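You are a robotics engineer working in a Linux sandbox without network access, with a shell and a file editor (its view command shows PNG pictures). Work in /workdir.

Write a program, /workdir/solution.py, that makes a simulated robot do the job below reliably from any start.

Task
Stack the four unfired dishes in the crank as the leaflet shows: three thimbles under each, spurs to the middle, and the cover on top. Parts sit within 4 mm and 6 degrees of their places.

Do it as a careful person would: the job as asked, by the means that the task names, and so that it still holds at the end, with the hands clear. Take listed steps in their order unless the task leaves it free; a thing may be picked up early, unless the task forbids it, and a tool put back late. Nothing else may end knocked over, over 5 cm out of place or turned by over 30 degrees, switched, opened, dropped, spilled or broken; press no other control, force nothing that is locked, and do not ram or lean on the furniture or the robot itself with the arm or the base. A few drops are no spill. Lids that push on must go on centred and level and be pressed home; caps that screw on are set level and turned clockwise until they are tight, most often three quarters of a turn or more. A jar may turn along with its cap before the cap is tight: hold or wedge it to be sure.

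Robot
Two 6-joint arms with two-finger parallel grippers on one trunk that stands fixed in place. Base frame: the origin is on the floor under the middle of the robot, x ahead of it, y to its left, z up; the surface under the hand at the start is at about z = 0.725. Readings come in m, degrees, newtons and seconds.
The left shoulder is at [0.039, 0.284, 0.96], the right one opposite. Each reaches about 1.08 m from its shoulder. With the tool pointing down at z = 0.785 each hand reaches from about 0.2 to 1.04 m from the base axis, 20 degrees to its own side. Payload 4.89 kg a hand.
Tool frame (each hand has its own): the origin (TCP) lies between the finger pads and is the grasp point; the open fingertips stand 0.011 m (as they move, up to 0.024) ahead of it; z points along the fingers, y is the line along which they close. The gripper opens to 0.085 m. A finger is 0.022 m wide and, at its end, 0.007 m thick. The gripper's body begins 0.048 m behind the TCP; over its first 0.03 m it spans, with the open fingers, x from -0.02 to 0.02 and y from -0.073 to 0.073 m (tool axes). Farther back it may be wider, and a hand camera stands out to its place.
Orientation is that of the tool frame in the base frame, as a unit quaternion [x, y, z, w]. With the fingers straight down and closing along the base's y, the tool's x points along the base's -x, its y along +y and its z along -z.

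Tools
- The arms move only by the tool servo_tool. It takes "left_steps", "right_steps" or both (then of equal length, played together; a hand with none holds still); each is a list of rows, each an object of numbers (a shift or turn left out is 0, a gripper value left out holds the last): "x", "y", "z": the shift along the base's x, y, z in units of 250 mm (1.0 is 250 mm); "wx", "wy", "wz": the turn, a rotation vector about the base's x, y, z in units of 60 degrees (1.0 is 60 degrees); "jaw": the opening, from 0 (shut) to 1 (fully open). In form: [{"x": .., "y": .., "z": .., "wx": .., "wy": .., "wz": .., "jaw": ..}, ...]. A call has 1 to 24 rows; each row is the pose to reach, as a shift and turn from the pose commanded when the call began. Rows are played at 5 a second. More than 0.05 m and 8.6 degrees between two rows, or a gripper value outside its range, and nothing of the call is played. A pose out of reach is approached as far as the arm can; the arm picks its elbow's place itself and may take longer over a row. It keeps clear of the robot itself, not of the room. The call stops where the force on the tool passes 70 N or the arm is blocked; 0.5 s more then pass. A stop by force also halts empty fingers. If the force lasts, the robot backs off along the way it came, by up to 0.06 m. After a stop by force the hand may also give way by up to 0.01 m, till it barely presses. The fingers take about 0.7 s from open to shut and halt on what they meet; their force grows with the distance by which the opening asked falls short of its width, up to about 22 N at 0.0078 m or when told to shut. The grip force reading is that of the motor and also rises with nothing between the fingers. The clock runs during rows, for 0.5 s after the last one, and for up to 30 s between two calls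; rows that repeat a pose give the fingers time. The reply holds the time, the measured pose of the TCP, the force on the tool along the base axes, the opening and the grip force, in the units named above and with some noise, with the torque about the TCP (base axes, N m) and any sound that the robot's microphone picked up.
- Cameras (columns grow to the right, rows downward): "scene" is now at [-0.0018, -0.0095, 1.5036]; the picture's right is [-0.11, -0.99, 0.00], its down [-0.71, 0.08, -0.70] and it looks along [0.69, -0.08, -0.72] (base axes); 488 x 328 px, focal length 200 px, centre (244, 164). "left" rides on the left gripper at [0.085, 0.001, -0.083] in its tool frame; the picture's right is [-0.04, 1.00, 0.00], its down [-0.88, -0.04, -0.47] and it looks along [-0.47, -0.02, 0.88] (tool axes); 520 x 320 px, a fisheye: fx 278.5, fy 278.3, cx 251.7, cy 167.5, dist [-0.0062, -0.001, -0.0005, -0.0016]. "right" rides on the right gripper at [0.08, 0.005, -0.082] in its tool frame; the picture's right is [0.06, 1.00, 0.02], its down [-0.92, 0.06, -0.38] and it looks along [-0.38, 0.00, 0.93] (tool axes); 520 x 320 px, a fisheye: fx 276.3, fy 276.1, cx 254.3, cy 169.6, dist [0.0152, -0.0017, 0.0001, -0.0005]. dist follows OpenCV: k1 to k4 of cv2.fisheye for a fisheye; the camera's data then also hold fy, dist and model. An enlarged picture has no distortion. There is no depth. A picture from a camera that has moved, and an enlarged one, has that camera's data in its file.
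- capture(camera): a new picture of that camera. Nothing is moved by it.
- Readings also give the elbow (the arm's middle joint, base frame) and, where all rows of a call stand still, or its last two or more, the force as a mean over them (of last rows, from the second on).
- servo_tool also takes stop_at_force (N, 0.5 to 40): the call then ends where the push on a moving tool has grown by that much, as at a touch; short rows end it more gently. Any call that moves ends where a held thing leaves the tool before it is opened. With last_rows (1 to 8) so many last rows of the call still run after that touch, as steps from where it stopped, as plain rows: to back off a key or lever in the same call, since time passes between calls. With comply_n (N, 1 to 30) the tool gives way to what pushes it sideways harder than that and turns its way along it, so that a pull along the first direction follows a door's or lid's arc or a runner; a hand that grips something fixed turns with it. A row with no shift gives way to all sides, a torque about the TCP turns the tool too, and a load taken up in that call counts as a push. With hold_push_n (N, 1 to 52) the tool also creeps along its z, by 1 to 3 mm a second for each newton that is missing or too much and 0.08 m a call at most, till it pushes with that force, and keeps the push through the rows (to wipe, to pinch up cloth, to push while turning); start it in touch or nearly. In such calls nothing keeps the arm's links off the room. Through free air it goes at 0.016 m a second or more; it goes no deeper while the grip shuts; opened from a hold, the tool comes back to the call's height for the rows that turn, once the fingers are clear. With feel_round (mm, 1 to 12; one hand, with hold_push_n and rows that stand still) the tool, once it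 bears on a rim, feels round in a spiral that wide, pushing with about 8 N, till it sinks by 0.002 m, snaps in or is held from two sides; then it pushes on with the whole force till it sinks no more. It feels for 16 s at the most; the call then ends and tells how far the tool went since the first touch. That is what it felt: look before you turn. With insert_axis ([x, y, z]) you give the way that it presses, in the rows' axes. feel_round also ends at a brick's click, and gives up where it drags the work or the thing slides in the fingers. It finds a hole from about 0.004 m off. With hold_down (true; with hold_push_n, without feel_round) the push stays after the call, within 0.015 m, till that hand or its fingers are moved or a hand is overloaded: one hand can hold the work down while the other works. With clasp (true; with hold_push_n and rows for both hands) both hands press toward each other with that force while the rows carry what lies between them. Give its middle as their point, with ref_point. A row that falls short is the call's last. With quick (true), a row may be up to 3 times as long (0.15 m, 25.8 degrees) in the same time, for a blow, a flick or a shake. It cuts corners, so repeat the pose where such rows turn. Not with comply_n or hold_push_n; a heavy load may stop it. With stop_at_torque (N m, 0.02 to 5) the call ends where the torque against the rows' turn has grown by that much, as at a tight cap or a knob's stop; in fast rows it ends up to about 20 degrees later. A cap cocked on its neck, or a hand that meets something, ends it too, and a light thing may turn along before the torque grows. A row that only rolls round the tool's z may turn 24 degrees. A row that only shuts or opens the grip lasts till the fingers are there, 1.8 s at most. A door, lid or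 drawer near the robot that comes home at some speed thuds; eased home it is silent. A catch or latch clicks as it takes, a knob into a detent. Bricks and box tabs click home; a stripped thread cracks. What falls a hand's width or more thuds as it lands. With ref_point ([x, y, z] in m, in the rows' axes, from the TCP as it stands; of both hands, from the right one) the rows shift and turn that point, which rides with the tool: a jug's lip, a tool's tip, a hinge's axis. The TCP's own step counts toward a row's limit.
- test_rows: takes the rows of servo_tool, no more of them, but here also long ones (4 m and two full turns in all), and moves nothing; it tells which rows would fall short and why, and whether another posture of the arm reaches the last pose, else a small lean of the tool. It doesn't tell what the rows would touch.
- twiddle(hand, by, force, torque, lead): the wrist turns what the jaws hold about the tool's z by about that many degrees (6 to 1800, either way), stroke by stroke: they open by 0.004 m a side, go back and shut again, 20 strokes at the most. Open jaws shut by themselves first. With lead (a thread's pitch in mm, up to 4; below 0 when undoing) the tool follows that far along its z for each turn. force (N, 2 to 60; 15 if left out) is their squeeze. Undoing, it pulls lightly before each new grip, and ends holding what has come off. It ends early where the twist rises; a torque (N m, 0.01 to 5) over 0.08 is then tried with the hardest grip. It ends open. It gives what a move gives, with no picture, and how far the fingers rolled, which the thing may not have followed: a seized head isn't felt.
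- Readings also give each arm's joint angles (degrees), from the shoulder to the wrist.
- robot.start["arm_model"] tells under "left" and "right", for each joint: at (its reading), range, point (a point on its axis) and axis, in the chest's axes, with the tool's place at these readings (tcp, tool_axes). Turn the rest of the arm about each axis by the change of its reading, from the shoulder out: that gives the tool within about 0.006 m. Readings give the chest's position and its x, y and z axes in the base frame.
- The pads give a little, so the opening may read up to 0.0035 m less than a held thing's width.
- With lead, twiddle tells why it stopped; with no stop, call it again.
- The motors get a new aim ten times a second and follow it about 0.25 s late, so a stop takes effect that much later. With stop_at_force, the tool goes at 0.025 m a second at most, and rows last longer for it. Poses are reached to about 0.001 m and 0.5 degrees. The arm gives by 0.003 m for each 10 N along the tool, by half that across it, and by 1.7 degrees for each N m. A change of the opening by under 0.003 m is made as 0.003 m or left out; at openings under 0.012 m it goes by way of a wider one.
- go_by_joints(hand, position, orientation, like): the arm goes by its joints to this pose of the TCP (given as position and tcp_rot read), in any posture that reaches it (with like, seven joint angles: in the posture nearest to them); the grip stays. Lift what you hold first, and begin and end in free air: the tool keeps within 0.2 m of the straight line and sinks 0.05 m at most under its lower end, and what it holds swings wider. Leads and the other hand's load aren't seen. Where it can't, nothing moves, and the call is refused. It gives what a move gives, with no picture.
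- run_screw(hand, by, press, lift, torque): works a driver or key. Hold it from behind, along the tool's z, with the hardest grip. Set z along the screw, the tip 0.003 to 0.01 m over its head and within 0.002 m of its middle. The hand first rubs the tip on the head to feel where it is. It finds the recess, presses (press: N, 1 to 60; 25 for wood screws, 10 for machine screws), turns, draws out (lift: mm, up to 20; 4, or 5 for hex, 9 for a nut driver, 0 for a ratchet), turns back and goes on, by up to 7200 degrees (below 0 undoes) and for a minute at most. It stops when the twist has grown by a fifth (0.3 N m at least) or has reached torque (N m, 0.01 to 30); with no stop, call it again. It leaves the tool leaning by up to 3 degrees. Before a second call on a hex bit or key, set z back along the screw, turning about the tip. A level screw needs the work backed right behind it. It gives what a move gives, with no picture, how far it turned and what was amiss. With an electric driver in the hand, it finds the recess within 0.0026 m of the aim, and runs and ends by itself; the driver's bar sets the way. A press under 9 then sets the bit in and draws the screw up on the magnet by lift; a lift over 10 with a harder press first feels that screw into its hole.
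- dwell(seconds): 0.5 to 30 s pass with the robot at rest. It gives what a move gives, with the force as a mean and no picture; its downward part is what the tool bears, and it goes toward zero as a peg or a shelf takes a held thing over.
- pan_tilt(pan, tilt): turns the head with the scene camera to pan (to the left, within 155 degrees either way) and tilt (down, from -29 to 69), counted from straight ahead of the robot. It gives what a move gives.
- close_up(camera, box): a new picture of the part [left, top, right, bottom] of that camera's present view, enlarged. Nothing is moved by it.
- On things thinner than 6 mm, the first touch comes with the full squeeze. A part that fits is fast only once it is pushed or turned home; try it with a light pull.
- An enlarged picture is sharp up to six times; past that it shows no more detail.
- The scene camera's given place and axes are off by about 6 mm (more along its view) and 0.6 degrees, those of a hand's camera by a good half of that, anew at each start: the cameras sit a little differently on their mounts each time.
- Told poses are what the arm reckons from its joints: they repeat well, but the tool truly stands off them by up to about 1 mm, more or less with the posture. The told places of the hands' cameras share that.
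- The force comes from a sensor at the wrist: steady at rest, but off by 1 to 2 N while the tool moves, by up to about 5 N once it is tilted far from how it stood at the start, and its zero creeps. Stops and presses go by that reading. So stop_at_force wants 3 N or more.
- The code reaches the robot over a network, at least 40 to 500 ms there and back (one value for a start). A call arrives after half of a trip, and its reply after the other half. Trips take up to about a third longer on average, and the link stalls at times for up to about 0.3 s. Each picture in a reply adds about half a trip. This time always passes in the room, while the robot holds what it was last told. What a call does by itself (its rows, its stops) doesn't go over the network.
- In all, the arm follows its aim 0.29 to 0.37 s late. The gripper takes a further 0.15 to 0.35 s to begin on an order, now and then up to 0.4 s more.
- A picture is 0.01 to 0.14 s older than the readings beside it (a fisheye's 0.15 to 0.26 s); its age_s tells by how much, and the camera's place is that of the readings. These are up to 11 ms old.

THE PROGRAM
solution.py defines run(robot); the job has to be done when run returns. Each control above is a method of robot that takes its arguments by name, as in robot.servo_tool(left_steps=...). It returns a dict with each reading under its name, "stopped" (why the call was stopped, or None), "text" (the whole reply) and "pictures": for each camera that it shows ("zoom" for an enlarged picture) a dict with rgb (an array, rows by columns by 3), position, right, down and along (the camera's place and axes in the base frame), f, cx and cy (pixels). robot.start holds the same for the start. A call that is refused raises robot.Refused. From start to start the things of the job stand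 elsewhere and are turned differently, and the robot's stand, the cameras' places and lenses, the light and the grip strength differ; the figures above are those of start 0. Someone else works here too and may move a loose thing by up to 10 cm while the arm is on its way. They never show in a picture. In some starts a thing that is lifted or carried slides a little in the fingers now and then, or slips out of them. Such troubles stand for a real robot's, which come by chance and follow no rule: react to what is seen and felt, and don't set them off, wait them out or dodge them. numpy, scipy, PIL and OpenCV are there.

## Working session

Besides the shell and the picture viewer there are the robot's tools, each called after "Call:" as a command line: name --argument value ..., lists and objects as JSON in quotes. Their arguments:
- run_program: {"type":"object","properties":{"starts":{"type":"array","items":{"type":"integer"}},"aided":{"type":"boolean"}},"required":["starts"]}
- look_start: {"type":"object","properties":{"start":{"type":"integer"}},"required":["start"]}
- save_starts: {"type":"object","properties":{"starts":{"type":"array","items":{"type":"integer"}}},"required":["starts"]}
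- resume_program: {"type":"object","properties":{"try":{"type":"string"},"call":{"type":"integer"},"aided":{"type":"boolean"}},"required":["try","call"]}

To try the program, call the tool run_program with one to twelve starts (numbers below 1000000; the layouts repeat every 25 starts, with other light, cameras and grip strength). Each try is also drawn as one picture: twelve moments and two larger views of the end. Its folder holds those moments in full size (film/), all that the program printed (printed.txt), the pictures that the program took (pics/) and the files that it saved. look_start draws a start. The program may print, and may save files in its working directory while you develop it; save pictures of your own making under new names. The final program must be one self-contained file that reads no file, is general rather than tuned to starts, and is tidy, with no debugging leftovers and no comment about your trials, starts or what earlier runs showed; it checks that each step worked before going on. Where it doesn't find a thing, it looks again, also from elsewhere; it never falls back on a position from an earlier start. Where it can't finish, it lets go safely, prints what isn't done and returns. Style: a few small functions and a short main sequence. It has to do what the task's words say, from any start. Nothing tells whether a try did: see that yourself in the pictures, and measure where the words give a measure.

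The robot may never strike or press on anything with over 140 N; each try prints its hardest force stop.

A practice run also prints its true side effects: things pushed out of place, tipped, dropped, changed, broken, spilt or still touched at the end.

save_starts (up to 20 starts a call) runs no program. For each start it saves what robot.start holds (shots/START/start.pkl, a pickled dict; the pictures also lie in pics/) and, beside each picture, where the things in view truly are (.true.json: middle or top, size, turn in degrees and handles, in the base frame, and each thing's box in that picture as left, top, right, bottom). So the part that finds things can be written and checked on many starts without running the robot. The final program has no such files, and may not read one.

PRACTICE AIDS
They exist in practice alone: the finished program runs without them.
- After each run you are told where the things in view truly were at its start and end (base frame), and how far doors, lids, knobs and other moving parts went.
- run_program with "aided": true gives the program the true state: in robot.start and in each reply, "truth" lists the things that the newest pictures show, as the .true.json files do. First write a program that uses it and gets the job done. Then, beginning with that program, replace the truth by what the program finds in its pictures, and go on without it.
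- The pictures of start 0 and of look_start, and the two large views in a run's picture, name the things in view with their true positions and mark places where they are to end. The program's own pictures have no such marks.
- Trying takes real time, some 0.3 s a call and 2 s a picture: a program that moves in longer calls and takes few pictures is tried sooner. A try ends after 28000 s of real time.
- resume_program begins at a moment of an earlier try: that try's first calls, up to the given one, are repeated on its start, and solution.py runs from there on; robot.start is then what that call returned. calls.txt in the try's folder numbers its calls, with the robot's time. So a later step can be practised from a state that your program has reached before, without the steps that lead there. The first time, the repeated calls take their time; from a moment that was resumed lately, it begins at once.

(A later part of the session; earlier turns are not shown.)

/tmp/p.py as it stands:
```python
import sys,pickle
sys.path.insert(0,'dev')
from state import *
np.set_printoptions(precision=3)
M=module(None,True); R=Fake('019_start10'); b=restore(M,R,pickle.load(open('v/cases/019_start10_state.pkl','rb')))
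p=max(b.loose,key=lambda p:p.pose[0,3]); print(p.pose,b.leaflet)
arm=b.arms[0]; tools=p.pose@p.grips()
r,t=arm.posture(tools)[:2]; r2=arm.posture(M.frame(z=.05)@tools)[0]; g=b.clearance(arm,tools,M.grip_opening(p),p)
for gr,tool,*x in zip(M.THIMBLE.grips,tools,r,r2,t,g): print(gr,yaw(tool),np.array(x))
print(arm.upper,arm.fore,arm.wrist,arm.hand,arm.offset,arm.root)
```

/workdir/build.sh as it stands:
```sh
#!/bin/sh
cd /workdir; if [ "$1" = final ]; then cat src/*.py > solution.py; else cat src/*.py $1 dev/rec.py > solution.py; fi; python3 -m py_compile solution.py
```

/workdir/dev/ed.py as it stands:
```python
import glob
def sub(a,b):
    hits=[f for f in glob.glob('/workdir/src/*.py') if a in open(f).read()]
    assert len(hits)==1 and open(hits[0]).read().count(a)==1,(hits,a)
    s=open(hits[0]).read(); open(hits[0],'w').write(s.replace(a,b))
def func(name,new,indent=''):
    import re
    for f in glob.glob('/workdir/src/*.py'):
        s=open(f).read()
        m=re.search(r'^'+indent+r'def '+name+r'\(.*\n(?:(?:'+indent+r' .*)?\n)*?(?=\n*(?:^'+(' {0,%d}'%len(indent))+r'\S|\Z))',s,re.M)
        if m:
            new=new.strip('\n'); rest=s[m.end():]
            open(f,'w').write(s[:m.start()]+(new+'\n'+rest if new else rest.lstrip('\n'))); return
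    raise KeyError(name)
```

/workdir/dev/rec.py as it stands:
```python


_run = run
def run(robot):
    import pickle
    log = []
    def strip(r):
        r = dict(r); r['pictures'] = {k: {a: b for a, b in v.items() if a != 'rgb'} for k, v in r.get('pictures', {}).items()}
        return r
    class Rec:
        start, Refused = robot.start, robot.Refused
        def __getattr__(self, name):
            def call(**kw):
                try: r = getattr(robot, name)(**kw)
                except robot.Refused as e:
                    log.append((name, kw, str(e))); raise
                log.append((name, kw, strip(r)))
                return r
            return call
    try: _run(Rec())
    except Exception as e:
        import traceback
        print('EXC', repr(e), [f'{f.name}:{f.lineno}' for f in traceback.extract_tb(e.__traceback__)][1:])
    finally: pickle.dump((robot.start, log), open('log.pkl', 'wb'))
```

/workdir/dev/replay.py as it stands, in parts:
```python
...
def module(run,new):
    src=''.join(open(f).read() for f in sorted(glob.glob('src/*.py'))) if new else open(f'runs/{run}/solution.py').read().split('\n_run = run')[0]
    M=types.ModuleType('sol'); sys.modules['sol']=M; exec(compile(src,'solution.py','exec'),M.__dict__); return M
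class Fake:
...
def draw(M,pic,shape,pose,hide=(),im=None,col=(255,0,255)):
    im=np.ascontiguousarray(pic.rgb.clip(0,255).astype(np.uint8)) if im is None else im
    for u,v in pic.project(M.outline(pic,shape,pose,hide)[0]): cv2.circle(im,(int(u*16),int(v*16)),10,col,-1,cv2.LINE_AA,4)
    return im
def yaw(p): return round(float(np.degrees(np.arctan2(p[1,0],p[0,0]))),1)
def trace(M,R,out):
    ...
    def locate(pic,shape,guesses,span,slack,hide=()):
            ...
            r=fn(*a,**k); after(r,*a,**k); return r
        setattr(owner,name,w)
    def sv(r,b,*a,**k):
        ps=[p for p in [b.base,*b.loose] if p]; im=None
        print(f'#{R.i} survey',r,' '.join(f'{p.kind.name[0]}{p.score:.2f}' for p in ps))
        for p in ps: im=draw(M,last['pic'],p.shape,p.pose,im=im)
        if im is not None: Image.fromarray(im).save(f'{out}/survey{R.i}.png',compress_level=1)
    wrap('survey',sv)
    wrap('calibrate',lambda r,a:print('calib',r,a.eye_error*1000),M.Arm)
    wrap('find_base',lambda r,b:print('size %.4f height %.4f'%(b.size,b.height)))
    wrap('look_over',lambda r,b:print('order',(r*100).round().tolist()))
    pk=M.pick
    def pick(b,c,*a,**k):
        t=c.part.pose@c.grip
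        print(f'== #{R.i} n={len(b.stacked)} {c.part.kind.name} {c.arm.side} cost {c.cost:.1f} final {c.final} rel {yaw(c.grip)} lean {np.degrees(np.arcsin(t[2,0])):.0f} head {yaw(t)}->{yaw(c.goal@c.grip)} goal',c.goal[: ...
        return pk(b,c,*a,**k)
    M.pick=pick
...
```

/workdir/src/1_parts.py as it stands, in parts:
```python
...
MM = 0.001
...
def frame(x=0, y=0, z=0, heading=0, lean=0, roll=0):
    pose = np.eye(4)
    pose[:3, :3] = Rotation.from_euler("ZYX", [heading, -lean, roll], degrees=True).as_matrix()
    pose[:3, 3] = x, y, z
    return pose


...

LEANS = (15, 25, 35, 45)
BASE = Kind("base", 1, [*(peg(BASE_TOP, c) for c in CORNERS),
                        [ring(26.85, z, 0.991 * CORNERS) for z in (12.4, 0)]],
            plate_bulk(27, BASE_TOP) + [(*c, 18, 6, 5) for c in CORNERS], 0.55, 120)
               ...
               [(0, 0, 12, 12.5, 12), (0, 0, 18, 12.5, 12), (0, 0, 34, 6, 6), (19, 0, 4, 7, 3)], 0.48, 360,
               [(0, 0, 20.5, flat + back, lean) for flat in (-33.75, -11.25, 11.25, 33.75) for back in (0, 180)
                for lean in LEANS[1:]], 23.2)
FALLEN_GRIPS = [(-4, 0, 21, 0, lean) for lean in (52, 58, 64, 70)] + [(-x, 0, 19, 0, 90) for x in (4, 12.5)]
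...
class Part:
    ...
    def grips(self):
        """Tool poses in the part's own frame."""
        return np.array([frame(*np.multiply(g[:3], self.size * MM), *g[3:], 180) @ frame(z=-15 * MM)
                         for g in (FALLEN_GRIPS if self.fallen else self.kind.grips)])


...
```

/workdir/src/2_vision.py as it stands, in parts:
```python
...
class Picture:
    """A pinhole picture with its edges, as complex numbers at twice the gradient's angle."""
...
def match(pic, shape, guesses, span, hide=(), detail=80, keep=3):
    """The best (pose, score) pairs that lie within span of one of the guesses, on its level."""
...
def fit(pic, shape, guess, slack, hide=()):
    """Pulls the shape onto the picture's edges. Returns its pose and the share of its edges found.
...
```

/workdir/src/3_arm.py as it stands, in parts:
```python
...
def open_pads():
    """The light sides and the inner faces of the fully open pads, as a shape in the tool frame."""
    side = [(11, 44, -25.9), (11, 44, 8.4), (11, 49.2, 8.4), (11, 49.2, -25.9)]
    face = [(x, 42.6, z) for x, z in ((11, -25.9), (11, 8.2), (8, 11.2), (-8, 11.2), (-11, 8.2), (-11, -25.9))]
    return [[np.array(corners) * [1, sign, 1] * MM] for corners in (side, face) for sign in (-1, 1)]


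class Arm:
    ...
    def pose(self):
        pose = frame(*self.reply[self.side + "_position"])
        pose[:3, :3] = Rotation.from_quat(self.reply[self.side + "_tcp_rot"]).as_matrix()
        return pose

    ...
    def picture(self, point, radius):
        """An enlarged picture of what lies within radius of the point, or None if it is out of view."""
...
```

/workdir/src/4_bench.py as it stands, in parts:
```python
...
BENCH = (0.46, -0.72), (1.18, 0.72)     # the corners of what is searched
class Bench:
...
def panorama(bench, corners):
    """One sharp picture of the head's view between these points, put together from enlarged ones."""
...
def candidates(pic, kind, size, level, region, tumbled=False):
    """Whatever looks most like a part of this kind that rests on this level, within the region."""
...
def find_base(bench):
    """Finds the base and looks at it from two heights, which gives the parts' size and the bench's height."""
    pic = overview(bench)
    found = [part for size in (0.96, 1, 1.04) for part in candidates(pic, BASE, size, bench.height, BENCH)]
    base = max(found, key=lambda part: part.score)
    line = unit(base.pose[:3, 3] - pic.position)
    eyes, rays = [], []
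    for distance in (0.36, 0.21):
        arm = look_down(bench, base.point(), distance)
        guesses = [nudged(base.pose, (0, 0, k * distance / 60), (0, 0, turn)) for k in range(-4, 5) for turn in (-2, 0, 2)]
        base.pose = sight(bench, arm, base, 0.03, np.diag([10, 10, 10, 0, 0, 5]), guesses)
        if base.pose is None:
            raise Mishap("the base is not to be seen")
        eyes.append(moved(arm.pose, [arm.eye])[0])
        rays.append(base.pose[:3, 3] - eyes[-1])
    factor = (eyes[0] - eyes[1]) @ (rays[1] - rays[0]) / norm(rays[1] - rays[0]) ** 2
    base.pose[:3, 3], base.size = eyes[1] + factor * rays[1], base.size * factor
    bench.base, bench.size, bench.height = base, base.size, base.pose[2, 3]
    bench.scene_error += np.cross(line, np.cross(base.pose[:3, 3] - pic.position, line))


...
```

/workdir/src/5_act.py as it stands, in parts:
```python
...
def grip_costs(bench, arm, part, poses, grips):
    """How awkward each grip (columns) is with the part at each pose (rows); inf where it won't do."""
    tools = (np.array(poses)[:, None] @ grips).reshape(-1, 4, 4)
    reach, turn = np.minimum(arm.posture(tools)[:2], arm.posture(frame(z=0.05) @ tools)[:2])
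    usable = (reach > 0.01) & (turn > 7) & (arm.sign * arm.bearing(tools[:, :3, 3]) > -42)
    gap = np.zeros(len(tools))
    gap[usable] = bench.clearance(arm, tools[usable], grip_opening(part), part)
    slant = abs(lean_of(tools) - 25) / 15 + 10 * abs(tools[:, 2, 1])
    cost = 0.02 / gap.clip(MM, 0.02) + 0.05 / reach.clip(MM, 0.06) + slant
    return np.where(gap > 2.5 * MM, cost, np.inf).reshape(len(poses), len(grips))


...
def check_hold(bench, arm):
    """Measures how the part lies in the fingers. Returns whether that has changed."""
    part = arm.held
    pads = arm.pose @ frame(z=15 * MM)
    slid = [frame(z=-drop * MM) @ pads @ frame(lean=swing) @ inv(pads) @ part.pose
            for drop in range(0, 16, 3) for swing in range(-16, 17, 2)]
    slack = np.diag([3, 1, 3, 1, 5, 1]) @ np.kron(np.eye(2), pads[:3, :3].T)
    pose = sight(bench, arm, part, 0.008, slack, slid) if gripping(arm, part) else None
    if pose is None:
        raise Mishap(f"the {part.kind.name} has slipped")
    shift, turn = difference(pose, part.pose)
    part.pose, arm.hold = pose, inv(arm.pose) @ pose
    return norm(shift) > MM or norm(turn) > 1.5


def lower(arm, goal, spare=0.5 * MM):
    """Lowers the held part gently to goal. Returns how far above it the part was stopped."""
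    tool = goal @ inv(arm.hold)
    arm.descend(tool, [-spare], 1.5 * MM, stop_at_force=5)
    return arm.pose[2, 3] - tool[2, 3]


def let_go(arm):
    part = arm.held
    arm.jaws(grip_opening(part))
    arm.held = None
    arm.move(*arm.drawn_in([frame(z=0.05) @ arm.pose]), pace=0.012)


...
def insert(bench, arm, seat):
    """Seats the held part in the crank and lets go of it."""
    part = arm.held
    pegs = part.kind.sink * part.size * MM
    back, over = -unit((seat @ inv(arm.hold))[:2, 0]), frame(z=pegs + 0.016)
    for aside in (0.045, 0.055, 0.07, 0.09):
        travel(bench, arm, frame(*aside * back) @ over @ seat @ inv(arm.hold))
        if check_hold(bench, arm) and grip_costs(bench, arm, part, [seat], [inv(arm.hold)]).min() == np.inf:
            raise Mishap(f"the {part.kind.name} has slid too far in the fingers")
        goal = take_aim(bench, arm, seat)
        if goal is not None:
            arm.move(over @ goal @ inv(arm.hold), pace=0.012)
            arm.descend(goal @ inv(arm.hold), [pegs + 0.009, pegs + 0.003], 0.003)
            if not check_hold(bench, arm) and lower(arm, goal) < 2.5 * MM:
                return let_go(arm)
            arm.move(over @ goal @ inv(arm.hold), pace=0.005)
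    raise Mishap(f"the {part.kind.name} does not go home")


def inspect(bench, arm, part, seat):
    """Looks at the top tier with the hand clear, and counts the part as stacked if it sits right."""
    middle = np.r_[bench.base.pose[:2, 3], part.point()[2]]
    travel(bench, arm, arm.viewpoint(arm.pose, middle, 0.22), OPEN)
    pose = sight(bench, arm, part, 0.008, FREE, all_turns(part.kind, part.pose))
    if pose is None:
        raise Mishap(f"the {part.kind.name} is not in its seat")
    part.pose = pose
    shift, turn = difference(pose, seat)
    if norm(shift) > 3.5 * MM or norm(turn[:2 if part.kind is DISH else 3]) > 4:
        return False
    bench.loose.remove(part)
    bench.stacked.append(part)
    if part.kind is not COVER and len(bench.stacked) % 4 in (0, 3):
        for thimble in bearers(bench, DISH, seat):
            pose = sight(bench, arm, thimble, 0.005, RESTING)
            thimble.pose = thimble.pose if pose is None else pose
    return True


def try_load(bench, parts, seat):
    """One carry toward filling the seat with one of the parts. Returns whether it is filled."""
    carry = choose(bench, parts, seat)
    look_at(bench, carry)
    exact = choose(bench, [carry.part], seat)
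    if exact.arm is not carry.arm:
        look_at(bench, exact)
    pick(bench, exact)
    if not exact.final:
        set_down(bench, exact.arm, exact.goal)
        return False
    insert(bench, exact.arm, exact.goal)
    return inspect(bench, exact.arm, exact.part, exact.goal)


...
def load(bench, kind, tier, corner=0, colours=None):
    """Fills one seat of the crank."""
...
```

```bash
cd /workdir && cat > /tmp/e.py <<'E'
import sys; sys.path.insert(0,'dev')
from ed import *
sub("""[(0, 0, 20.5, flat + back, lean) for flat in (-33.75, -11.25, 11.25, 33.75) for back in (0, 180)
                for lean in LEANS[1:]], 23.2)""","""[(0, 0, 24 if 45 < a % 180 < 135 else 20.5, a, lean) for a in np.arange(11.25, 360, 22.5)
                for lean in LEANS[1:]], 23.2)""")
sub("LEANS = (15, 25, 35, 45)\n","PADS = frame(z=15 * MM)     # the middle of the shut pads in the tool frame\nLEANS = (15, 25, 35, 45)\n")
sub("*g[3:], 180) @ frame(z=-15 * MM)","*g[3:], 180) @ inv(PADS)")
sub("pads = arm.pose @ frame(z=15 * MM)","pads = arm.pose @ PADS")
sub("""    return np.where(gap > 2.5 * MM, cost, np.inf).reshape(len(poses), len(grips))""",
"""    return np.where(gap > 2.5 * MM, cost, np.inf).reshape(len(poses), -1) + 300 * (grips @ PADS)[:, 2, 3]""")
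sub("""lower(arm, goal) < 2.5 * MM:
                return let_go(arm)""","""lower(arm, goal) < 4 * MM:
                let_go(arm)
                return goal""")
sub('''"""Seats the held part in the crank and lets go of it."""''','''"""Seats the held part in the crank and lets go of it. Returns where it should now be."""''')
sub("""    insert(bench, exact.arm, exact.goal)
    return inspect(bench, exact.arm, exact.part, exact.goal)""","""    return inspect(bench, exact.arm, exact.part, insert(bench, exact.arm, exact.goal))""")
sub("if norm(shift) > 3.5 * MM or norm(turn","if norm(shift[:2]) > 3 * MM or shift[2] > 5.5 * MM or norm(turn")
E
python3 /tmp/e.py; sed -i 's/: print(gr,yaw/: x[0]>-0.02 and print(gr,yaw/' /tmp/p.py; python3 /tmp/p.py; python3 dev/replay.py 019_start8 -v > v/log/019_start8.txt; grep -E "==|lower|!!|survey|size|order|END" v/log/019_start8.txt | cut -c1-110 | sed 's/goal.*//' | paste -s | sed 's/\t==/\n==/g'
```

```text
[[-0.318  0.948  0.     1.071]
 [-0.948 -0.318  0.     0.233]
 [ 0.     0.     1.     0.724]
 [ 0.     0.     0.     1.   ]] [[ 0.487  0.215 -0.847  1.02 ]
 [-0.092  0.977  0.195 -0.025]
 [ 0.869 -0.017  0.495  0.739]
 [ 0.     0.     0.     1.   ]]
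(0, 0, 24, np.float64(56.25), 35) -52.3 [-0.005 -0.004 45.789  0.018]
(0, 0, 24, np.float64(56.25), 45) -52.3 [ 0.01   0.014 43.615  0.018]
(0, 0, 24, np.float64(78.75), 25) -29.8 [-0.008 -0.008 22.462  0.012]
(0, 0, 24, np.float64(78.75), 35) -29.8 [ 0.02   0.022 21.284  0.013]
(0, 0, 24, np.float64(78.75), 45) -29.8 [ 0.039  0.043 19.07   0.013]
(0, 0, 24, np.float64(101.25), 25) -7.3 [-0.003 -0.003 -0.654  0.009]
(0, 0, 24, np.float64(101.25), 35) -7.3 [ 0.026  0.028 -0.895  0.009]
(0, 0, 24, np.float64(101.25), 45) -7.3 [ 0.045  0.05  -1.309  0.01 ]
(0, 0, 24, np.float64(123.75), 25) 15.2 [-0.014 -0.014 13.564 -0.003]
(0, 0, 24, np.float64(123.75), 35) 15.2 [ 0.011  0.013 12.63   0.   ]
(0, 0, 24, np.float64(123.75), 45) 15.2 [ 0.026  0.031 10.97   0.001]
(0, 0, 20.5, np.float64(146.25), 45) 37.7 [-0.012 -0.008 33.435 -0.014]
0.4250016576451934 0.3920510620070457 0.09992961000000003 0.24211644000000004 0.13411588999999996 [0.06 0.42 0.96]
size 0.9708 height 0.7173	#36 survey None b0.59 d0.91 d0.86 d0.81 c0.80 t0.78 t0.77 t0.76 t0.75 t0.74 t0.73 t0.73 t0.72 t0.70 d0.69 t0.6	order [[-12.0, -3.0, 15.0], [-37.0, -2.0, 39.0], [27.0, -20.0, -7.0], [7.0, 8.0, -15.0]]
== #39 n=0 thimble left cost 5.2 final True rel 146.2 lean 25 head -3.2->14.2 	  lower -0.3 F [-0.7, -0.4, 3.3] w 0.0228
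== #62 n=1 thimble left cost 5.4 final True rel -146.2 lean 25 head -49.0->-158.3 	  lower -0.2 F [-0.2, 0.0, 1.3] w 0.0228
== #82 n=2 thimble left cost 6.4 final True rel 146.2 lean 25 head 23.4->-105.8 	  lower 0.1 F [0.2, 0.0, 0.6] w 0.0225
== #110 n=3 dish right cost 4.1 final True rel -60.0 lean 25 head -60.8->-27.1 	  lower -0.6 F [0.6, 0.1, -1.9] w 0.0063
== #140 n=4 thimble left cost 5.3 final True rel 168.8 lean 25 head 0.7->36.7 	  lower 0.4 F [-1.0, -1.0, 4.2] w 0.0228
== #159 n=5 thimble left cost 4.9 final True rel 11.3 lean 25 head 30.7->-0.8 	  lower 0.1 F [-1.0, -1.1, 3.4] w 0.0228
== #183 n=6 thimble right cost 4.9 final True rel -33.8 lean 25 head 73.0->74.2 	  lower -0.1 F [0.7, 1.5, 0.2] w 0.0228
== #207 n=7 dish right cost 4.0 final True rel -45.0 lean 25 head -46.2->-27.1 	  lower 0.3 F [0.8, 0.2, -0.7] w 0.006
== #237 n=8 thimble left cost 4.9 final True rel 146.2 lean 25 head 53.4->14.2 	  lower 0.5 F [-1.3, -0.5, 3.9] w 0.0228
== #259 n=9 thimble left cost 5.0 final True rel -33.8 lean 25 head -70.2->-45.8 	  lower 0.4 F [-0.9, -0.6, 2.3] w 0.0228
== #283 n=10 thimble right cost 4.8 final True rel -33.8 lean 25 head 61.9->74.2 	  lower -0.3 F [0.9, 1.5, 1.1] w 0.0228
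== #308 n=11 dish left cost 4.0 final True rel -15.0 lean 25 head -15.6->-42.1 	  lower 0.5 F [-0.3, -0.3, 2.5] w 0.0072
== #334 n=12 thimble left cost 6.4 final True rel 33.8 lean 25 head 163.5->-98.3 	  lower 1.1 F [-0.1, 0.2, 3.3] w 0.0228
== #364 n=13 thimble left cost 5.3 final True rel -33.8 lean 25 head -90.1->-45.8 	  lower 1.5 F [-1.5, 0.2, 4.8] w 0.0228
== #392 n=14 thimble left cost 6.4 final True rel 146.2 lean 25 head -32.7->-105.8 	  lower 1.3 F [-0.4, -0.5, 3.7] w 0.0228
== #414 n=15 dish left cost 4.1 final True rel -30.0 lean 25 head -29.2->-42.1 	  lower 0.1 F [0.1, 0.0, 3.4] w 0.0072
== #439 n=16 cover left cost 4.4 final True rel 0.0 lean 26 head 10.6->47.9 	  lower 2.2 F [-1.4, -0.8, 4.0] w 0.0237
```

```bash
cd /workdir && ./build.sh && cat > dev/basem.py <<'E'
"""basem.py RUN... : margins of base/cover/dish/thimble in the first panorama"""
import sys,pickle
sys.path.insert(0,'dev')
from replay import *
M=module(None,True)
np.set_printoptions(precision=2)
for run in sys.argv[1:]:
    R=Fake(run)
    R.i=min(i for i in range(len(R.log)) if R.log[i][0]=='capture'); b=M.Bench(R)
    pic=M.panorama(b,[(x,y,0.725) for x in (0.46,1.18) for y in (-0.72,0.72)])
    ps=sorted([p for s in (0.96,1,1.04) for p in M.candidates(pic,M.BASE,s,0.725,M.BENCH)],key=lambda p:-p.score)
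    print(run,*['%.2f(%.2f %.2f %.2f)'%(p.score,p.size,*p.pose[:2,3]) for p in ps[:6]])
E
python3 dev/basem.py 018_start0 019_start8 019_start10 019_start12
```

```text
018_start0 0.65(1.00 0.87 -0.04) 0.61(0.96 0.87 -0.04) 0.49(1.04 0.86 -0.04) 0.36(1.00 1.10 -0.26) 0.36(1.00 1.10 -0.29) 0.36(0.96 1.10 -0.29)
019_start8 0.59(0.96 0.81 0.11) 0.46(1.00 0.81 0.11) 0.41(1.04 0.82 0.11) 0.36(0.96 1.07 -0.03) 0.35(1.04 1.08 0.08) 0.35(1.00 1.08 0.08)
019_start10 0.74(1.00 0.90 -0.03) 0.49(0.96 0.90 -0.03) 0.47(1.04 0.89 -0.02) 0.46(1.00 1.12 0.07) 0.46(1.04 1.13 0.07) 0.44(0.96 1.12 0.06)
019_start12 0.66(0.96 0.93 0.02) 0.54(1.00 0.93 0.02) 0.52(1.04 0.92 0.02) 0.42(1.04 1.17 0.01) 0.41(0.96 1.17 -0.01) 0.41(1.00 1.17 -0.00)
```

```bash
cd /workdir && cat > /tmp/e.py <<'E'
import sys; sys.path.insert(0,'dev')
from ed import *
sub("""    found = [part for size in (0.96, 1, 1.04) for part in candidates(pic, BASE, size, bench.height, BENCH)]""",
"""    found = [p for size in np.arange(0.94, 1.07, 0.02) for p in candidates(pic, BASE, size, bench.height, BENCH)]""")
E
python3 /tmp/e.py; ./build.sh; sed -i "s/wrap('calibrate',lambda r,a:print('calib',r,a.eye_error\*1000),M.Arm)/wrap('calibrate',lambda r,a:R.i<3 and print('calib',a.calibrated,a.eye_error*1000),M.Arm)/" dev/replay.py
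cat > dev/sum.sh <<'E'
#!/bin/sh
# sum.sh RUN... : replay and summarise
cd /workdir
echo "$@" | tr ' ' '\n' | xargs -P2 -I{} sh -c 'test -s v/log/{}.txt || python3 dev/replay.py {} -v > v/log/{}.txt 2>&1'
for r in "$@"; do echo "--- $r"; python3 - $r <<'P'
import sys,re
o='';low={}
for l in open(f'v/log/{sys.argv[1]}.txt'):
    w=l.split()
    if l.startswith('=='): o+=f" |{w[1]} {w[2][2:]}{w[3][0]}{w[4][0]}{'' if w[8]=='True' else '*'} {float(w[10]):.0f}/{w[12]}"
    elif l.startswith('  lower'): o+=' '+w[1]
    elif l.startswith(('!!','END','size','calib','Trace')): o+='\n'+l.strip()+'\n' if l[0] in '!ET' else l.strip()+' '
    elif ' survey ' in l: o+=f"{w[0]} survey n={len(w)-4} {' '.join(w[-3:])}\n"
    elif re.match(r'#\d+ \w+ \w+ [lr] s=',l):
        s=float(w[4][2:])
        if 0<s<0.56: o+=f' [{w[0]} {w[1]} {s}]'
print(o)
P
done
E
chmod +x dev/sum.sh
```

```text
(no output)
```

Call:
run_program --starts '[10,1,2,3]' --aided true

```text
start 10: the program ran to its end; ended at 1095 s after 469 calls; force stops 0; side effects: none; picture: runs/020_start10/film.png
truly, at the start (base frame, m): crank base middle [0.871, -0.035, 0.736], turned 105.0 degrees; kiln thimble middle [0.811, 0.224, 0.745], turned -161.0 degrees; kiln thimble middle [0.632, -0.161, 0.745], turned 175.0 degrees; kiln thimble middle [0.723, 0.238, 0.745], turned 41.0 degrees; unfired dish middle [0.826, -0.193, 0.735], turned -143.0 degrees; kiln thimble middle [0.612, -0.207, 0.745], turned -122.0 degrees; kiln thimble middle [1.07, 0.223, 0.745], turned -106.0 degrees; kiln thimble middle [0.648, -0.35, 0.745], turned 142.0 degrees; unfired dish middle [0.985, 0.379, 0.735], turned 175.0 degrees; kiln thimble middle [0.707, 0.138, 0.745], turned -89.0 degrees; kiln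 thimble middle [0.713, -0.099, 0.745], turned 37.0 degrees; kiln thimble middle [0.79, 0.324, 0.745], turned -42.0 degrees; unfired dish middle [0.919, 0.16, 0.735], turned -45.0 degrees; kiln thimble middle [0.741, -0.245, 0.745], turned 70.0 degrees; kiln thimble middle [0.949, 0.271, 0.745], turned -108.0 degrees; kiln thimble middle [0.788, -0.391, 0.745], turned -10.0 degrees
truly, at the end (base frame, m): crank base middle [0.871, -0.035, 0.736], turned 105.0 degrees; kiln thimble middle [0.833, -0.044, 0.849], turned 17.0 degrees; kiln thimble middle [0.899, 0.021, 0.849], turned -104.0 degrees; kiln thimble middle [0.833, -0.045, 0.819], turned 15.0 degrees; unfired dish middle [0.886, -0.031, 0.755], turned -126.0 degrees; kiln thimble middle [0.924, -0.069, 0.849], turned 135.0 degrees; kiln thimble middle [0.9, 0.022, 0.758], turned -102.0 degrees; kiln thimble middle [0.924, -0.07, 0.819], turned 135.0 degrees; unfired dish middle [0.886, -0.032, 0.785], turned 145.0 degrees; kiln thimble middle [0.899, 0.022, 0.788], turned -105.0 degrees; kiln thimble middle [0.833, -0.045, 0.788], turned 15.0 degrees; kiln thimble middle [0.899, 0.022, 0.819], turned -103.0 degrees; unfired dish middle [0.885, -0.032, 0.815], turned -59.0 degrees; kiln thimble middle [0.924, -0.07, 0.788], turned 136.0 degrees; kiln thimble middle [0.924, -0.07, 0.758], turned 136.0 degrees; kiln thimble middle [0.833, -0.044, 0.758], turned 16.0 degrees

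start 1: the program ran to its end; ended at 1129 s after 490 calls; force stops 0; side effects: none; picture: runs/020_start1/film.png
truly, at the start (base frame, m): crank base middle [0.827, 0.168, 0.73], turned 77.0 degrees; kiln thimble middle [0.735, 0.367, 0.739], turned -87.0 degrees; kiln thimble middle [0.617, -0.163, 0.739], turned 119.0 degrees; kiln thimble middle [0.638, 0.46, 0.739], turned 123.0 degrees; unfired dish middle [0.937, 0.494, 0.729], turned 54.0 degrees; kiln thimble middle [0.651, 0.023, 0.739], turned 59.0 degrees; kiln thimble middle [0.798, 0.489, 0.739], turned -37.0 degrees; kiln thimble middle [1.015, -0.138, 0.739], turned -9.0 degrees; unfired dish middle [0.619, 0.215, 0.729], turned 37.0 degrees; kiln thimble middle [0.659, 0.607, 0.739], turned 97.0 degrees; kiln thimble middle [0.655, -0.101, 0.739], turned -85.0 degrees; kiln thimble middle [0.73, 0.47, 0.739], turned 40.0 degrees; unfired dish middle [0.858, 0.332, 0.729], turned 28.0 degrees; kiln thimble middle [0.796, -0.072, 0.739], turned -154.0 degrees; kiln thimble middle [0.747, 0.57, 0.739], turned 8.0 degrees; kiln thimble middle [0.687, -0.221, 0.739], turned -44.0 degrees
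truly, at the end (base frame, m): crank base middle [0.827, 0.168, 0.73], turned 77.0 degrees; kiln thimble middle [0.88, 0.204, 0.783], turned -134.0 degrees; kiln thimble middle [0.858, 0.112, 0.783], turned 107.0 degrees; kiln thimble middle [0.858, 0.112, 0.752], turned 107.0 degrees; unfired dish middle [0.842, 0.164, 0.749], turned 42.0 degrees; kiln thimble middle [0.858, 0.112, 0.813], turned 107.0 degrees; kiln thimble middle [0.879, 0.203, 0.813], turned -133.0 degrees; kiln thimble middle [0.789, 0.176, 0.844], turned -14.0 degrees; unfired dish middle [0.842, 0.164, 0.779], turned 37.0 degrees; kiln thimble middle [0.858, 0.112, 0.844], turned 107.0 degrees; kiln thimble middle [0.879, 0.203, 0.844], turned -133.0 degrees; kiln thimble middle [0.789, 0.177, 0.752], turned -13.0 degrees; unfired dish middle [0.843, 0.162, 0.81], turned 16.0 degrees; kiln thimble middle [0.88, 0.204, 0.752], turned -133.0 degrees; kiln thimble middle [0.789, 0.177, 0.783], turned -13.0 degrees; kiln thimble middle [0.789, 0.176, 0.813], turned -14.0 degrees
the cover is not where it was; looking again

start 2: the program ran to its end; ended at 1256 s after 504 calls; force stops 0; side effects: none; picture: runs/020_start2/film.png
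truly, at the start (base frame, m): crank base middle [0.844, 0.058, 0.731], turned -15.0 degrees; kiln thimble middle [0.633, 0.201, 0.74], turned 9.0 degrees; kiln thimble middle [0.657, 0.133, 0.74], turned 107.0 degrees; kiln thimble middle [0.627, 0.471, 0.74], turned -81.0 degrees; unfired dish middle [0.834, 0.26, 0.73], turned 82.0 degrees; kiln thimble middle [0.709, -0.277, 0.74], turned -148.0 degrees; kiln thimble middle [0.581, 0.319, 0.74], turned -53.0 degrees; kiln thimble middle [0.644, -0.218, 0.74], turned 70.0 degrees; unfired dish middle [1.022, -0.353, 0.73], turned -136.0 degrees; kiln thimble middle [0.794, 0.381, 0.74], turned 162.0 degrees; kiln thimble middle [0.621, -0.104, 0.74], turned -58.0 degrees; kiln thimble middle [0.732, 0.164, 0.74], turned -103.0 degrees; unfired dish middle [0.861, -0.134, 0.73], turned -11.0 degrees; kiln thimble middle [0.773, -0.186, 0.74], turned 115.0 degrees; kiln thimble middle [0.754, 0.329, 0.74], turned 178.0 degrees; kiln thimble middle [0.802, -0.072, 0.74], turned -130.0 degrees
truly, at the end (base frame, m): crank base middle [0.844, 0.058, 0.731], turned -15.0 degrees; kiln thimble middle [0.787, 0.028, 0.754], turned 15.0 degrees; kiln thimble middle [0.879, 0.005, 0.784], turned 136.0 degrees; kiln thimble middle [0.854, 0.096, 0.784], turned -104.0 degrees; unfired dish middle [0.841, 0.044, 0.75], turned 69.0 degrees; kiln thimble middle [0.854, 0.096, 0.846], turned -104.0 degrees; kiln thimble middle [0.854, 0.096, 0.815], turned -105.0 degrees; kiln thimble middle [0.879, 0.004, 0.846], turned 135.0 degrees; unfired dish middle [0.84, 0.043, 0.781], turned -103.0 degrees; kiln thimble middle [0.879, 0.004, 0.815], turned 135.0 degrees; kiln thimble middle [0.787, 0.028, 0.815], turned 16.0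 degrees; kiln thimble middle [0.854, 0.096, 0.754], turned -104.0 degrees; unfired dish middle [0.84, 0.043, 0.812], turned 4.0 degrees; kiln thimble middle [0.88, 0.004, 0.754], turned 135.0 degrees; kiln thimble middle [0.787, 0.028, 0.784], turned 15.0 degrees; kiln thimble middle [0.787, 0.029, 0.846], turned 16.0 degrees
the thimble is not where it was; looking again

start 3: the program ran to its end; ended at 1167 s after 503 calls; force stops 0; side effects: none; picture: runs/020_start3/film.png
truly, at the start (base frame, m): crank base middle [0.789, 0.112, 0.732], turned -75.0 degrees; kiln thimble middle [0.928, 0.118, 0.741], turned -163.0 degrees; kiln thimble middle [0.688, -0.132, 0.741], turned -122.0 degrees; kiln thimble middle [0.731, 0.259, 0.741], turned -56.0 degrees; unfired dish middle [0.866, 0.303, 0.731], turned 168.0 degrees; kiln thimble middle [0.797, -0.183, 0.741], turned 75.0 degrees; kiln thimble middle [0.541, 0.283, 0.741], turned 135.0 degrees; kiln thimble middle [0.858, -0.025, 0.741], turned 2.0 degrees; unfired dish middle [0.611, 0.184, 0.731], turned 23.0 degrees; kiln thimble middle [0.713, 0.354, 0.741], turned 47.0 degrees; kiln thimble middle [0.93, -0.306, 0.741], turned 9.0 degrees; kiln thimble middle [0.793, 0.474, 0.741], turned 97.0 degrees; unfired dish middle [0.916, -0.157, 0.731], turned 93.0 degrees; kiln thimble middle [0.645, 0.015, 0.741], turned 63.0 degrees; kiln thimble middle [0.623, 0.382, 0.741], turned 121.0 degrees; kiln thimble middle [0.749, -0.072, 0.741], turned 94.0 degrees
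truly, at the end (base frame, m): crank base middle [0.79, 0.112, 0.732], turned -75.0 degrees; kiln thimble middle [0.761, 0.054, 0.786], turned 75.0 degrees; kiln thimble middle [0.828, 0.123, 0.817], turned -164.0 degrees; kiln thimble middle [0.735, 0.148, 0.817], turned -44.0 degrees; unfired dish middle [0.775, 0.108, 0.751], turned 151.0 degrees; kiln thimble middle [0.828, 0.123, 0.786], turned -164.0 degrees; kiln thimble middle [0.761, 0.054, 0.848], turned 75.0 degrees; kiln thimble middle [0.735, 0.148, 0.755], turned -45.0 degrees; unfired dish middle [0.774, 0.108, 0.782], turned 23.0 degrees; kiln thimble middle [0.829, 0.123, 0.848], turned -165.0 degrees; kiln thimble middle [0.735, 0.148, 0.786], turned -44.0 degrees; kiln thimble middle [0.76, 0.054, 0.754], turned 75.0 degrees; unfired dish middle [0.774, 0.108, 0.814], turned 108.0 degrees; kiln thimble middle [0.761, 0.054, 0.817], turned 75.0 degrees; kiln thimble middle [0.735, 0.148, 0.848], turned -45.0 degrees; kiln thimble middle [0.829, 0.123, 0.754], turned -164.0 degrees
```

```bash
cd /workdir; dev/sum.sh 020_start10 020_start1 020_start2 020_start3; python3 dev/held.py 020_start10 020_start1 020_start2 020_start3; ls runs/020_start1/film
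```

```text
--- 020_start10
calib False [0. 0. 0.] calib True [-3.5 -1.9 -1.1] size 1.0019 height 0.7237 #40 survey n=17 d0.70 t0.69 t0.64
 |#45 0tl 169/35 1.2 |#66 1tl 56/45 1.4 |#90 2tr -34/25 0.3 |#114 3dr 30/25 0.0 |#141 4tr -146/25 0.9 |#162 5tr 146/25 0.9 |#181 6tr 34/25 0.4 |#208 7dl 60/25 0.2 |#238 8tr -169/26 0.9 |#262 9tl 34/25 1.9 |#290 10tr 34/25 1.3 |#315 11dl 45/25 0.7 |#343 12tr -146/25 1.1 |#373 13tl 34/25 2.2 |#393 14tl 11/25 2.1 |#419 15dr -30/25 0.1 |#448 16cr 105/25 [#458 take_aim 0.15] 2.3
--- 020_start1
calib True [-5.  -0.9 -1. ] calib True [-2.5  1.3  3.4] size 1.0111 height 0.7162 #50 survey n=17 t0.62 t0.62 t0.61
 |#54 0tr* 34/24 1.6 |#73 0tl 146/25 1.1 |#94 1tl 146/26 1.1 |#115 2tl -146/24 1.1 |#137 3dl 30/24 0.8 |#166 4tl 34/25 1.6 |#187 5tl -34/25 1.7 |#207 6tl 169/25 1.1 |#229 7dl 15/24 0.8 |#257 8tl 34/25 1.7 |#278 9tl -34/25 1.9 |#299 10tl -146/25 1.6 |#323 11dl 30/24 0.8 |#348 12tl 34/25 [#357 take_aim 0.54] 2.0 |#369 13tl 34/25 [#377 take_aim 0.55] 2.0 |#389 14tl -146/24 2.1 |#412 15dl 0/24 1.1 [#439 look_at 0.29]
!! #439 MISHAP the cover is not where it was
#464 survey n=1 None b0.74 c0.78
 |#469 16cl 30/25 3.0
--- 020_start2
calib True [-0.8 -0.3  0.5] calib True [0.8 1.9 2.6] size 1.0165 height 0.7205 #50 survey n=17 t0.74 t0.74 t0.72
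 |#54 0tl -169/25 -0.0 |#75 1tl 146/25 -0.9 |#94 2tl 11/25 -0.8 |#116 3dl 60/25 -0.5 |#142 4tl 169/25 0.2 [#163 look_at 0.08]
!! #163 MISHAP the thimble is not where it was
#188 survey n=12 t0.75 t0.75 t0.72
 |#192 5tl 146/25 -0.4 |#220 6tl 34/25 -0.1 |#247 7dr 15/25 0.0 |#277 8tl -169/25 0.3 |#296 9tl 34/25 0.4 |#320 10tr -34/25 -0.6 |#358 11dr -30/25 -0.4 |#386 12tl 169/25 1.2 |#410 13tr 169/25 0.2 |#429 14tr -79/25 -0.6 |#452 15dr 45/25 0.2 |#483 16cl 45/25 1.9
--- 020_start3
calib True [-0.  -1.3 -0.4] calib True [-4.  -1.   1.6] size 1.0344 height 0.7203 #50 survey n=17 t0.72 t0.68 t0.67
 |#53 0tr 169/25 -0.1 |#80 1tr -11/25 -0.3 |#104 2tl -146/24 0.0 |#127 3dl -60/25 0.0 |#155 4tr 169/25 -0.1 |#176 5tr 11/25 -0.4 |#199 5tl 146/25 -0.1 |#235 6tl 169/25 0.6 |#260 7dl 60/25 -0.3 |#290 8tr -146/25 -0.3 |#312 9tl -34/25 0.9 |#332 10tl 11/25 0.8 |#357 11dr 45/25 0.1 |#386 12tl 169/25 0.6 |#408 13tl 146/25 0.7 |#429 14tl 146/25 0.7 |#454 15dr 15/25 -0.0 |#482 16cl -105/25 1.9
020_start10 17 picks
020_start1 18 picks
020_start2 17 picks
020_start3 18 picks
00_0s.png
01_50s.png
02_110s.png
03_145s.png
04_212s.png
05_269s.png
06_380s.png
07_477s.png
08_665s.png
09_826s.png
10_1035s.png
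11_1129s.png
```

```bash
cd /workdir && awk '/== #176 /,/== #199 /' v/log/020_start3.txt | grep -v "^  #" | cut -c1-170; cat > dev/cal.py <<'E'
"""cal.py RUN... : calibration fits"""
import sys,pickle,itertools
sys.path.insert(0,'dev')
from replay import *
M=module(None,True); tiles=[]
for run in sys.argv[1:]:
    R=Fake(run); b=M.Bench(R)
    for a in b.arms:
        pic,pads=a.picture(a.pose[:3,3],0.07),M.open_pads()
        shifts=np.array(list(itertools.product((-6,-2,2,6),(-4,0,4),(-8,-4,0,4,8))))*1e-3
        fits=sorted([M.fit(pic,pads,a.pose@M.frame(*s),np.diag([5,5,5,0,0,0])) for s in shifts],key=lambda f:-f[1])
        E=[-(np.linalg.inv(a.pose)@p)[:3,3]*1000 for p,s in fits]
        k=next(i for i in range(60) if np.linalg.norm(E[i]-E[0])>1)
        print(run,a.side,'%.2f'%fits[0][1],E[0],'next %.2f'%fits[k][1],E[k],'grain %.4f'%pic.grain)
        tiles.append((fits[0][1],cv2.resize(draw(M,pic,pads,fits[0][0]),(600,600))))
tiles.sort(key=lambda t:t[0]); Image.fromarray(np.hstack([t[1] for t in tiles[:3]])).save('v/d.png')
E
python3 dev/cal.py 018_start0 019_start8 019_start12 020_start10 020_start1 020_start2 020_start3
```

```text
== #176 n=5 thimble right cost 18.6 final True rel 11.3 lean 25 head 91.8->-33.4 goal [729.7 151.5 764.7] -44.6
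#178 pick thimble r s=0.68 [ 922.5 -307.7  719.4] 79.4 d [-0.2 -0.3 -0.4] [ 0.   0.  -1.2]
#184 check_hold thimble r s=0.60 [691.8 175.4 790.8] -45.3 d [ 0.3  0.5 -0. ] [ 0.3 -0.5 -0.4]
#185 take_aim thimble r s=0.72 [730.1 152.5 733.7] -45.0 d [0.6 0.9 0.2] [ 0. -0. -0.]
#189 check_hold thimble r s=0.57 [730.1 152.  778.7] -44.2 d [ 0.4 -0.3  0.1] [-0.3 -0.6  0.1]
  lower -0.4 F [0.0, 0.0, 0.0] w 0.0244
#194 inspect thimble r s=0.69 [730.3 153.2 764.8] -113.7 d [-0.2  0.3  1.2] [  0.9   0.5 -69.5]
#199 look_at thimble l s=0.80 [729.5 152.6 764.7] -113.8 d [-0.8 -0.6 -0.1] [-0.1  0.6 -0. ]
== #199 n=5 thimble left cost 18.5 final True rel 146.2 lean 25 head 32.5->101.6 goal [729.7 151.5 764.7] -44.6
018_start0 left 0.79 [ 4.  -0.   1.7] next 0.72 [ 4. -0.  3.] grain 0.0496
018_start0 right 0.78 [-4.1  2.2  1. ] next 0.70 [-4.1  2.3  2.2] grain 0.0601
019_start8 left 0.83 [-2.   0.5  3.5] next 0.73 [-2.   0.6  5.1] grain 0.0655
019_start8 right 0.77 [-4.3  0.9  7. ] next 0.52 [-4.3  0.9  1. ] grain 0.1116
019_start12 left 0.76 [3.9 1.9 3.1] next 0.70 [3.9 1.9 4.4] grain 0.0679
019_start12 right 0.74 [ 3.7 -2.8 -6.5] next 0.63 [ 3.6 -2.8 -4.7] grain 0.1306
020_start10 left 0.51 [-4.8 -1.2 10. ] next 0.46 [-5.2 -2.1 10.4] grain 0.0513
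020_start10 right 0.75 [-3.5 -1.9 -1.1] next 0.67 [-3.5 -1.9  0.4] grain 0.0629
020_start1 left 0.77 [-5.  -0.9 -1. ] next 0.61 [-5.1 -0.9  6.2] grain 0.0960
020_start1 right 0.67 [-2.5  1.3  3.4] next 0.53 [-2.5  1.2 10.2] grain 0.1082
020_start2 left 0.79 [-0.8 -0.3  0.5] next 0.60 [-0.8 -0.3 -1.2] grain 0.0730
020_start2 right 0.89 [0.8 1.9 2.6] next 0.70 [0.8 1.9 5.4] grain 0.0463
020_start3 left 0.80 [-0.  -1.3 -0.4] next 0.71 [-0.1 -1.3  1.4] grain 0.0611
020_start3 right 0.75 [-4.  -1.   1.6] next 0.59 [-4.  -1.1  8.6] grain 0.0937
```

View /workdir/v/d.png

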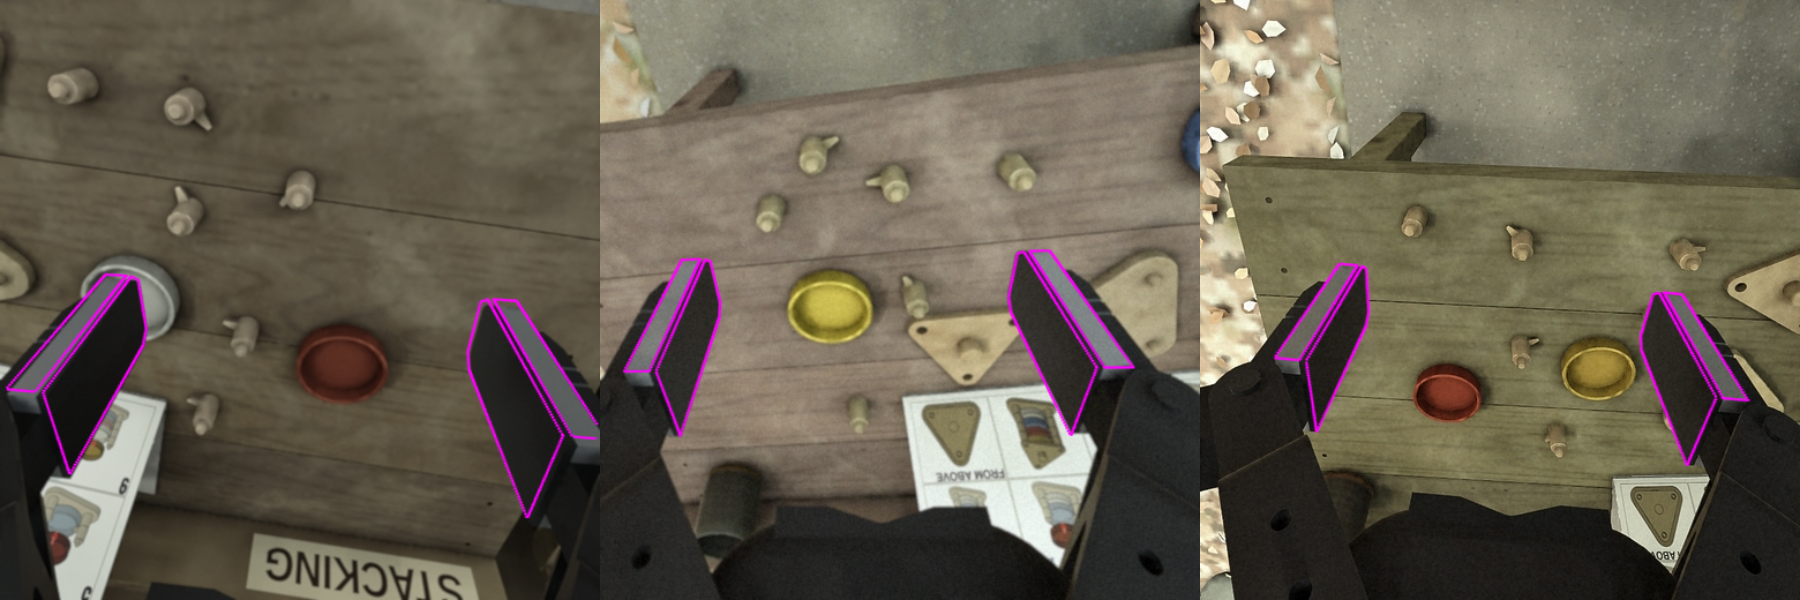

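```bash
cd /workdir && grep -E "^#17[0-9] " v/log/020_start3.txt; cat > /tmp/d4.py <<'E'
import sys,pickle
sys.path.insert(0,'dev')
from replay import *
M=module(None,True)
tiles=[]
for c in pickle.load(open(f'v/cases/{sys.argv[1]}.pkl','rb')):
    if str(c['call']) in sys.argv[2:]:
        pic=M.Picture(np.array(Image.open(c['file']).convert('RGB')),*c['cam'])
        sh,g,span,slack,hide=c['args']
        for p,s in M.match(pic,sh,g,span,hide,keep=6):
            q,t=M.fit(pic,sh,p,slack,hide); print(c['call'],'%.2f'%s,p[:3,3]*1000,yaw(p),'-> %.2f'%t,q[:3,3]*1000,yaw(q))
        p,s=M.locate(pic,*c['args'])
        tiles.append(np.vstack([cv2.resize(pic.rgb,(480,480)),cv2.resize(draw(M,pic,sh,p,hide),(480,480))]))
Image.fromarray(np.hstack(tiles)).save('v/d.png')
E
cp /tmp/d4.py dev/case.py; python3 dev/case.py 020_start3 176 178
```

```text
#172 inspect thimble r s=0.73 [835.  125.8 765.3] -163.9 d [0.2 1.2 0.7] [ 0.3 -0.3  0.5]
#176 look_at thimble r s=0.73 [ 922.7 -307.4  719.9] 80.6 d [-0.6  6.  -0.5] [ 0.2 -0.  69.4]
#178 pick thimble r s=0.68 [ 922.5 -307.7  719.4] 79.4 d [-0.2 -0.3 -0.4] [ 0.   0.  -1.2]
176 4.99 [ 922.8 -307.8  720.3] 6.1 -> 0.70 [ 922.7 -307.4  719.8] 6.9
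176 4.43 [ 922.8 -307.8  720.3] -68.9 -> 0.70 [ 922.7 -307.4  719.9] -66.8
176 4.28 [ 922.8 -307.8  720.3] 81.1 -> 0.73 [ 922.7 -307.4  719.9] 80.6
176 4.26 [ 922.8 -308.3  726.3] 6.1 -> 0.80 [ 922.7 -307.4  720. ] 9.0
176 4.15 [ 922.8 -307.8  720.3] 121.1 -> 0.70 [ 922.7 -307.4  719.8] 121.7
176 4.13 [ 922.8 -307.8  720.3] 11.1 -> 0.80 [ 922.7 -307.4  719.9] 9.0
178 5.16 [ 922.5 -307.6  719.9] 80.6 -> 0.68 [ 922.5 -307.7  719.4] 79.4
178 1.88 [ 922.9 -311.4  719.9] 80.6 -> 0.24 [ 922.9 -311.4  719.9] 80.4
178 0.82 [ 926.3 -303.   719.9] 80.6 -> 0.18 [ 926.1 -303.   720. ] 79.3
```

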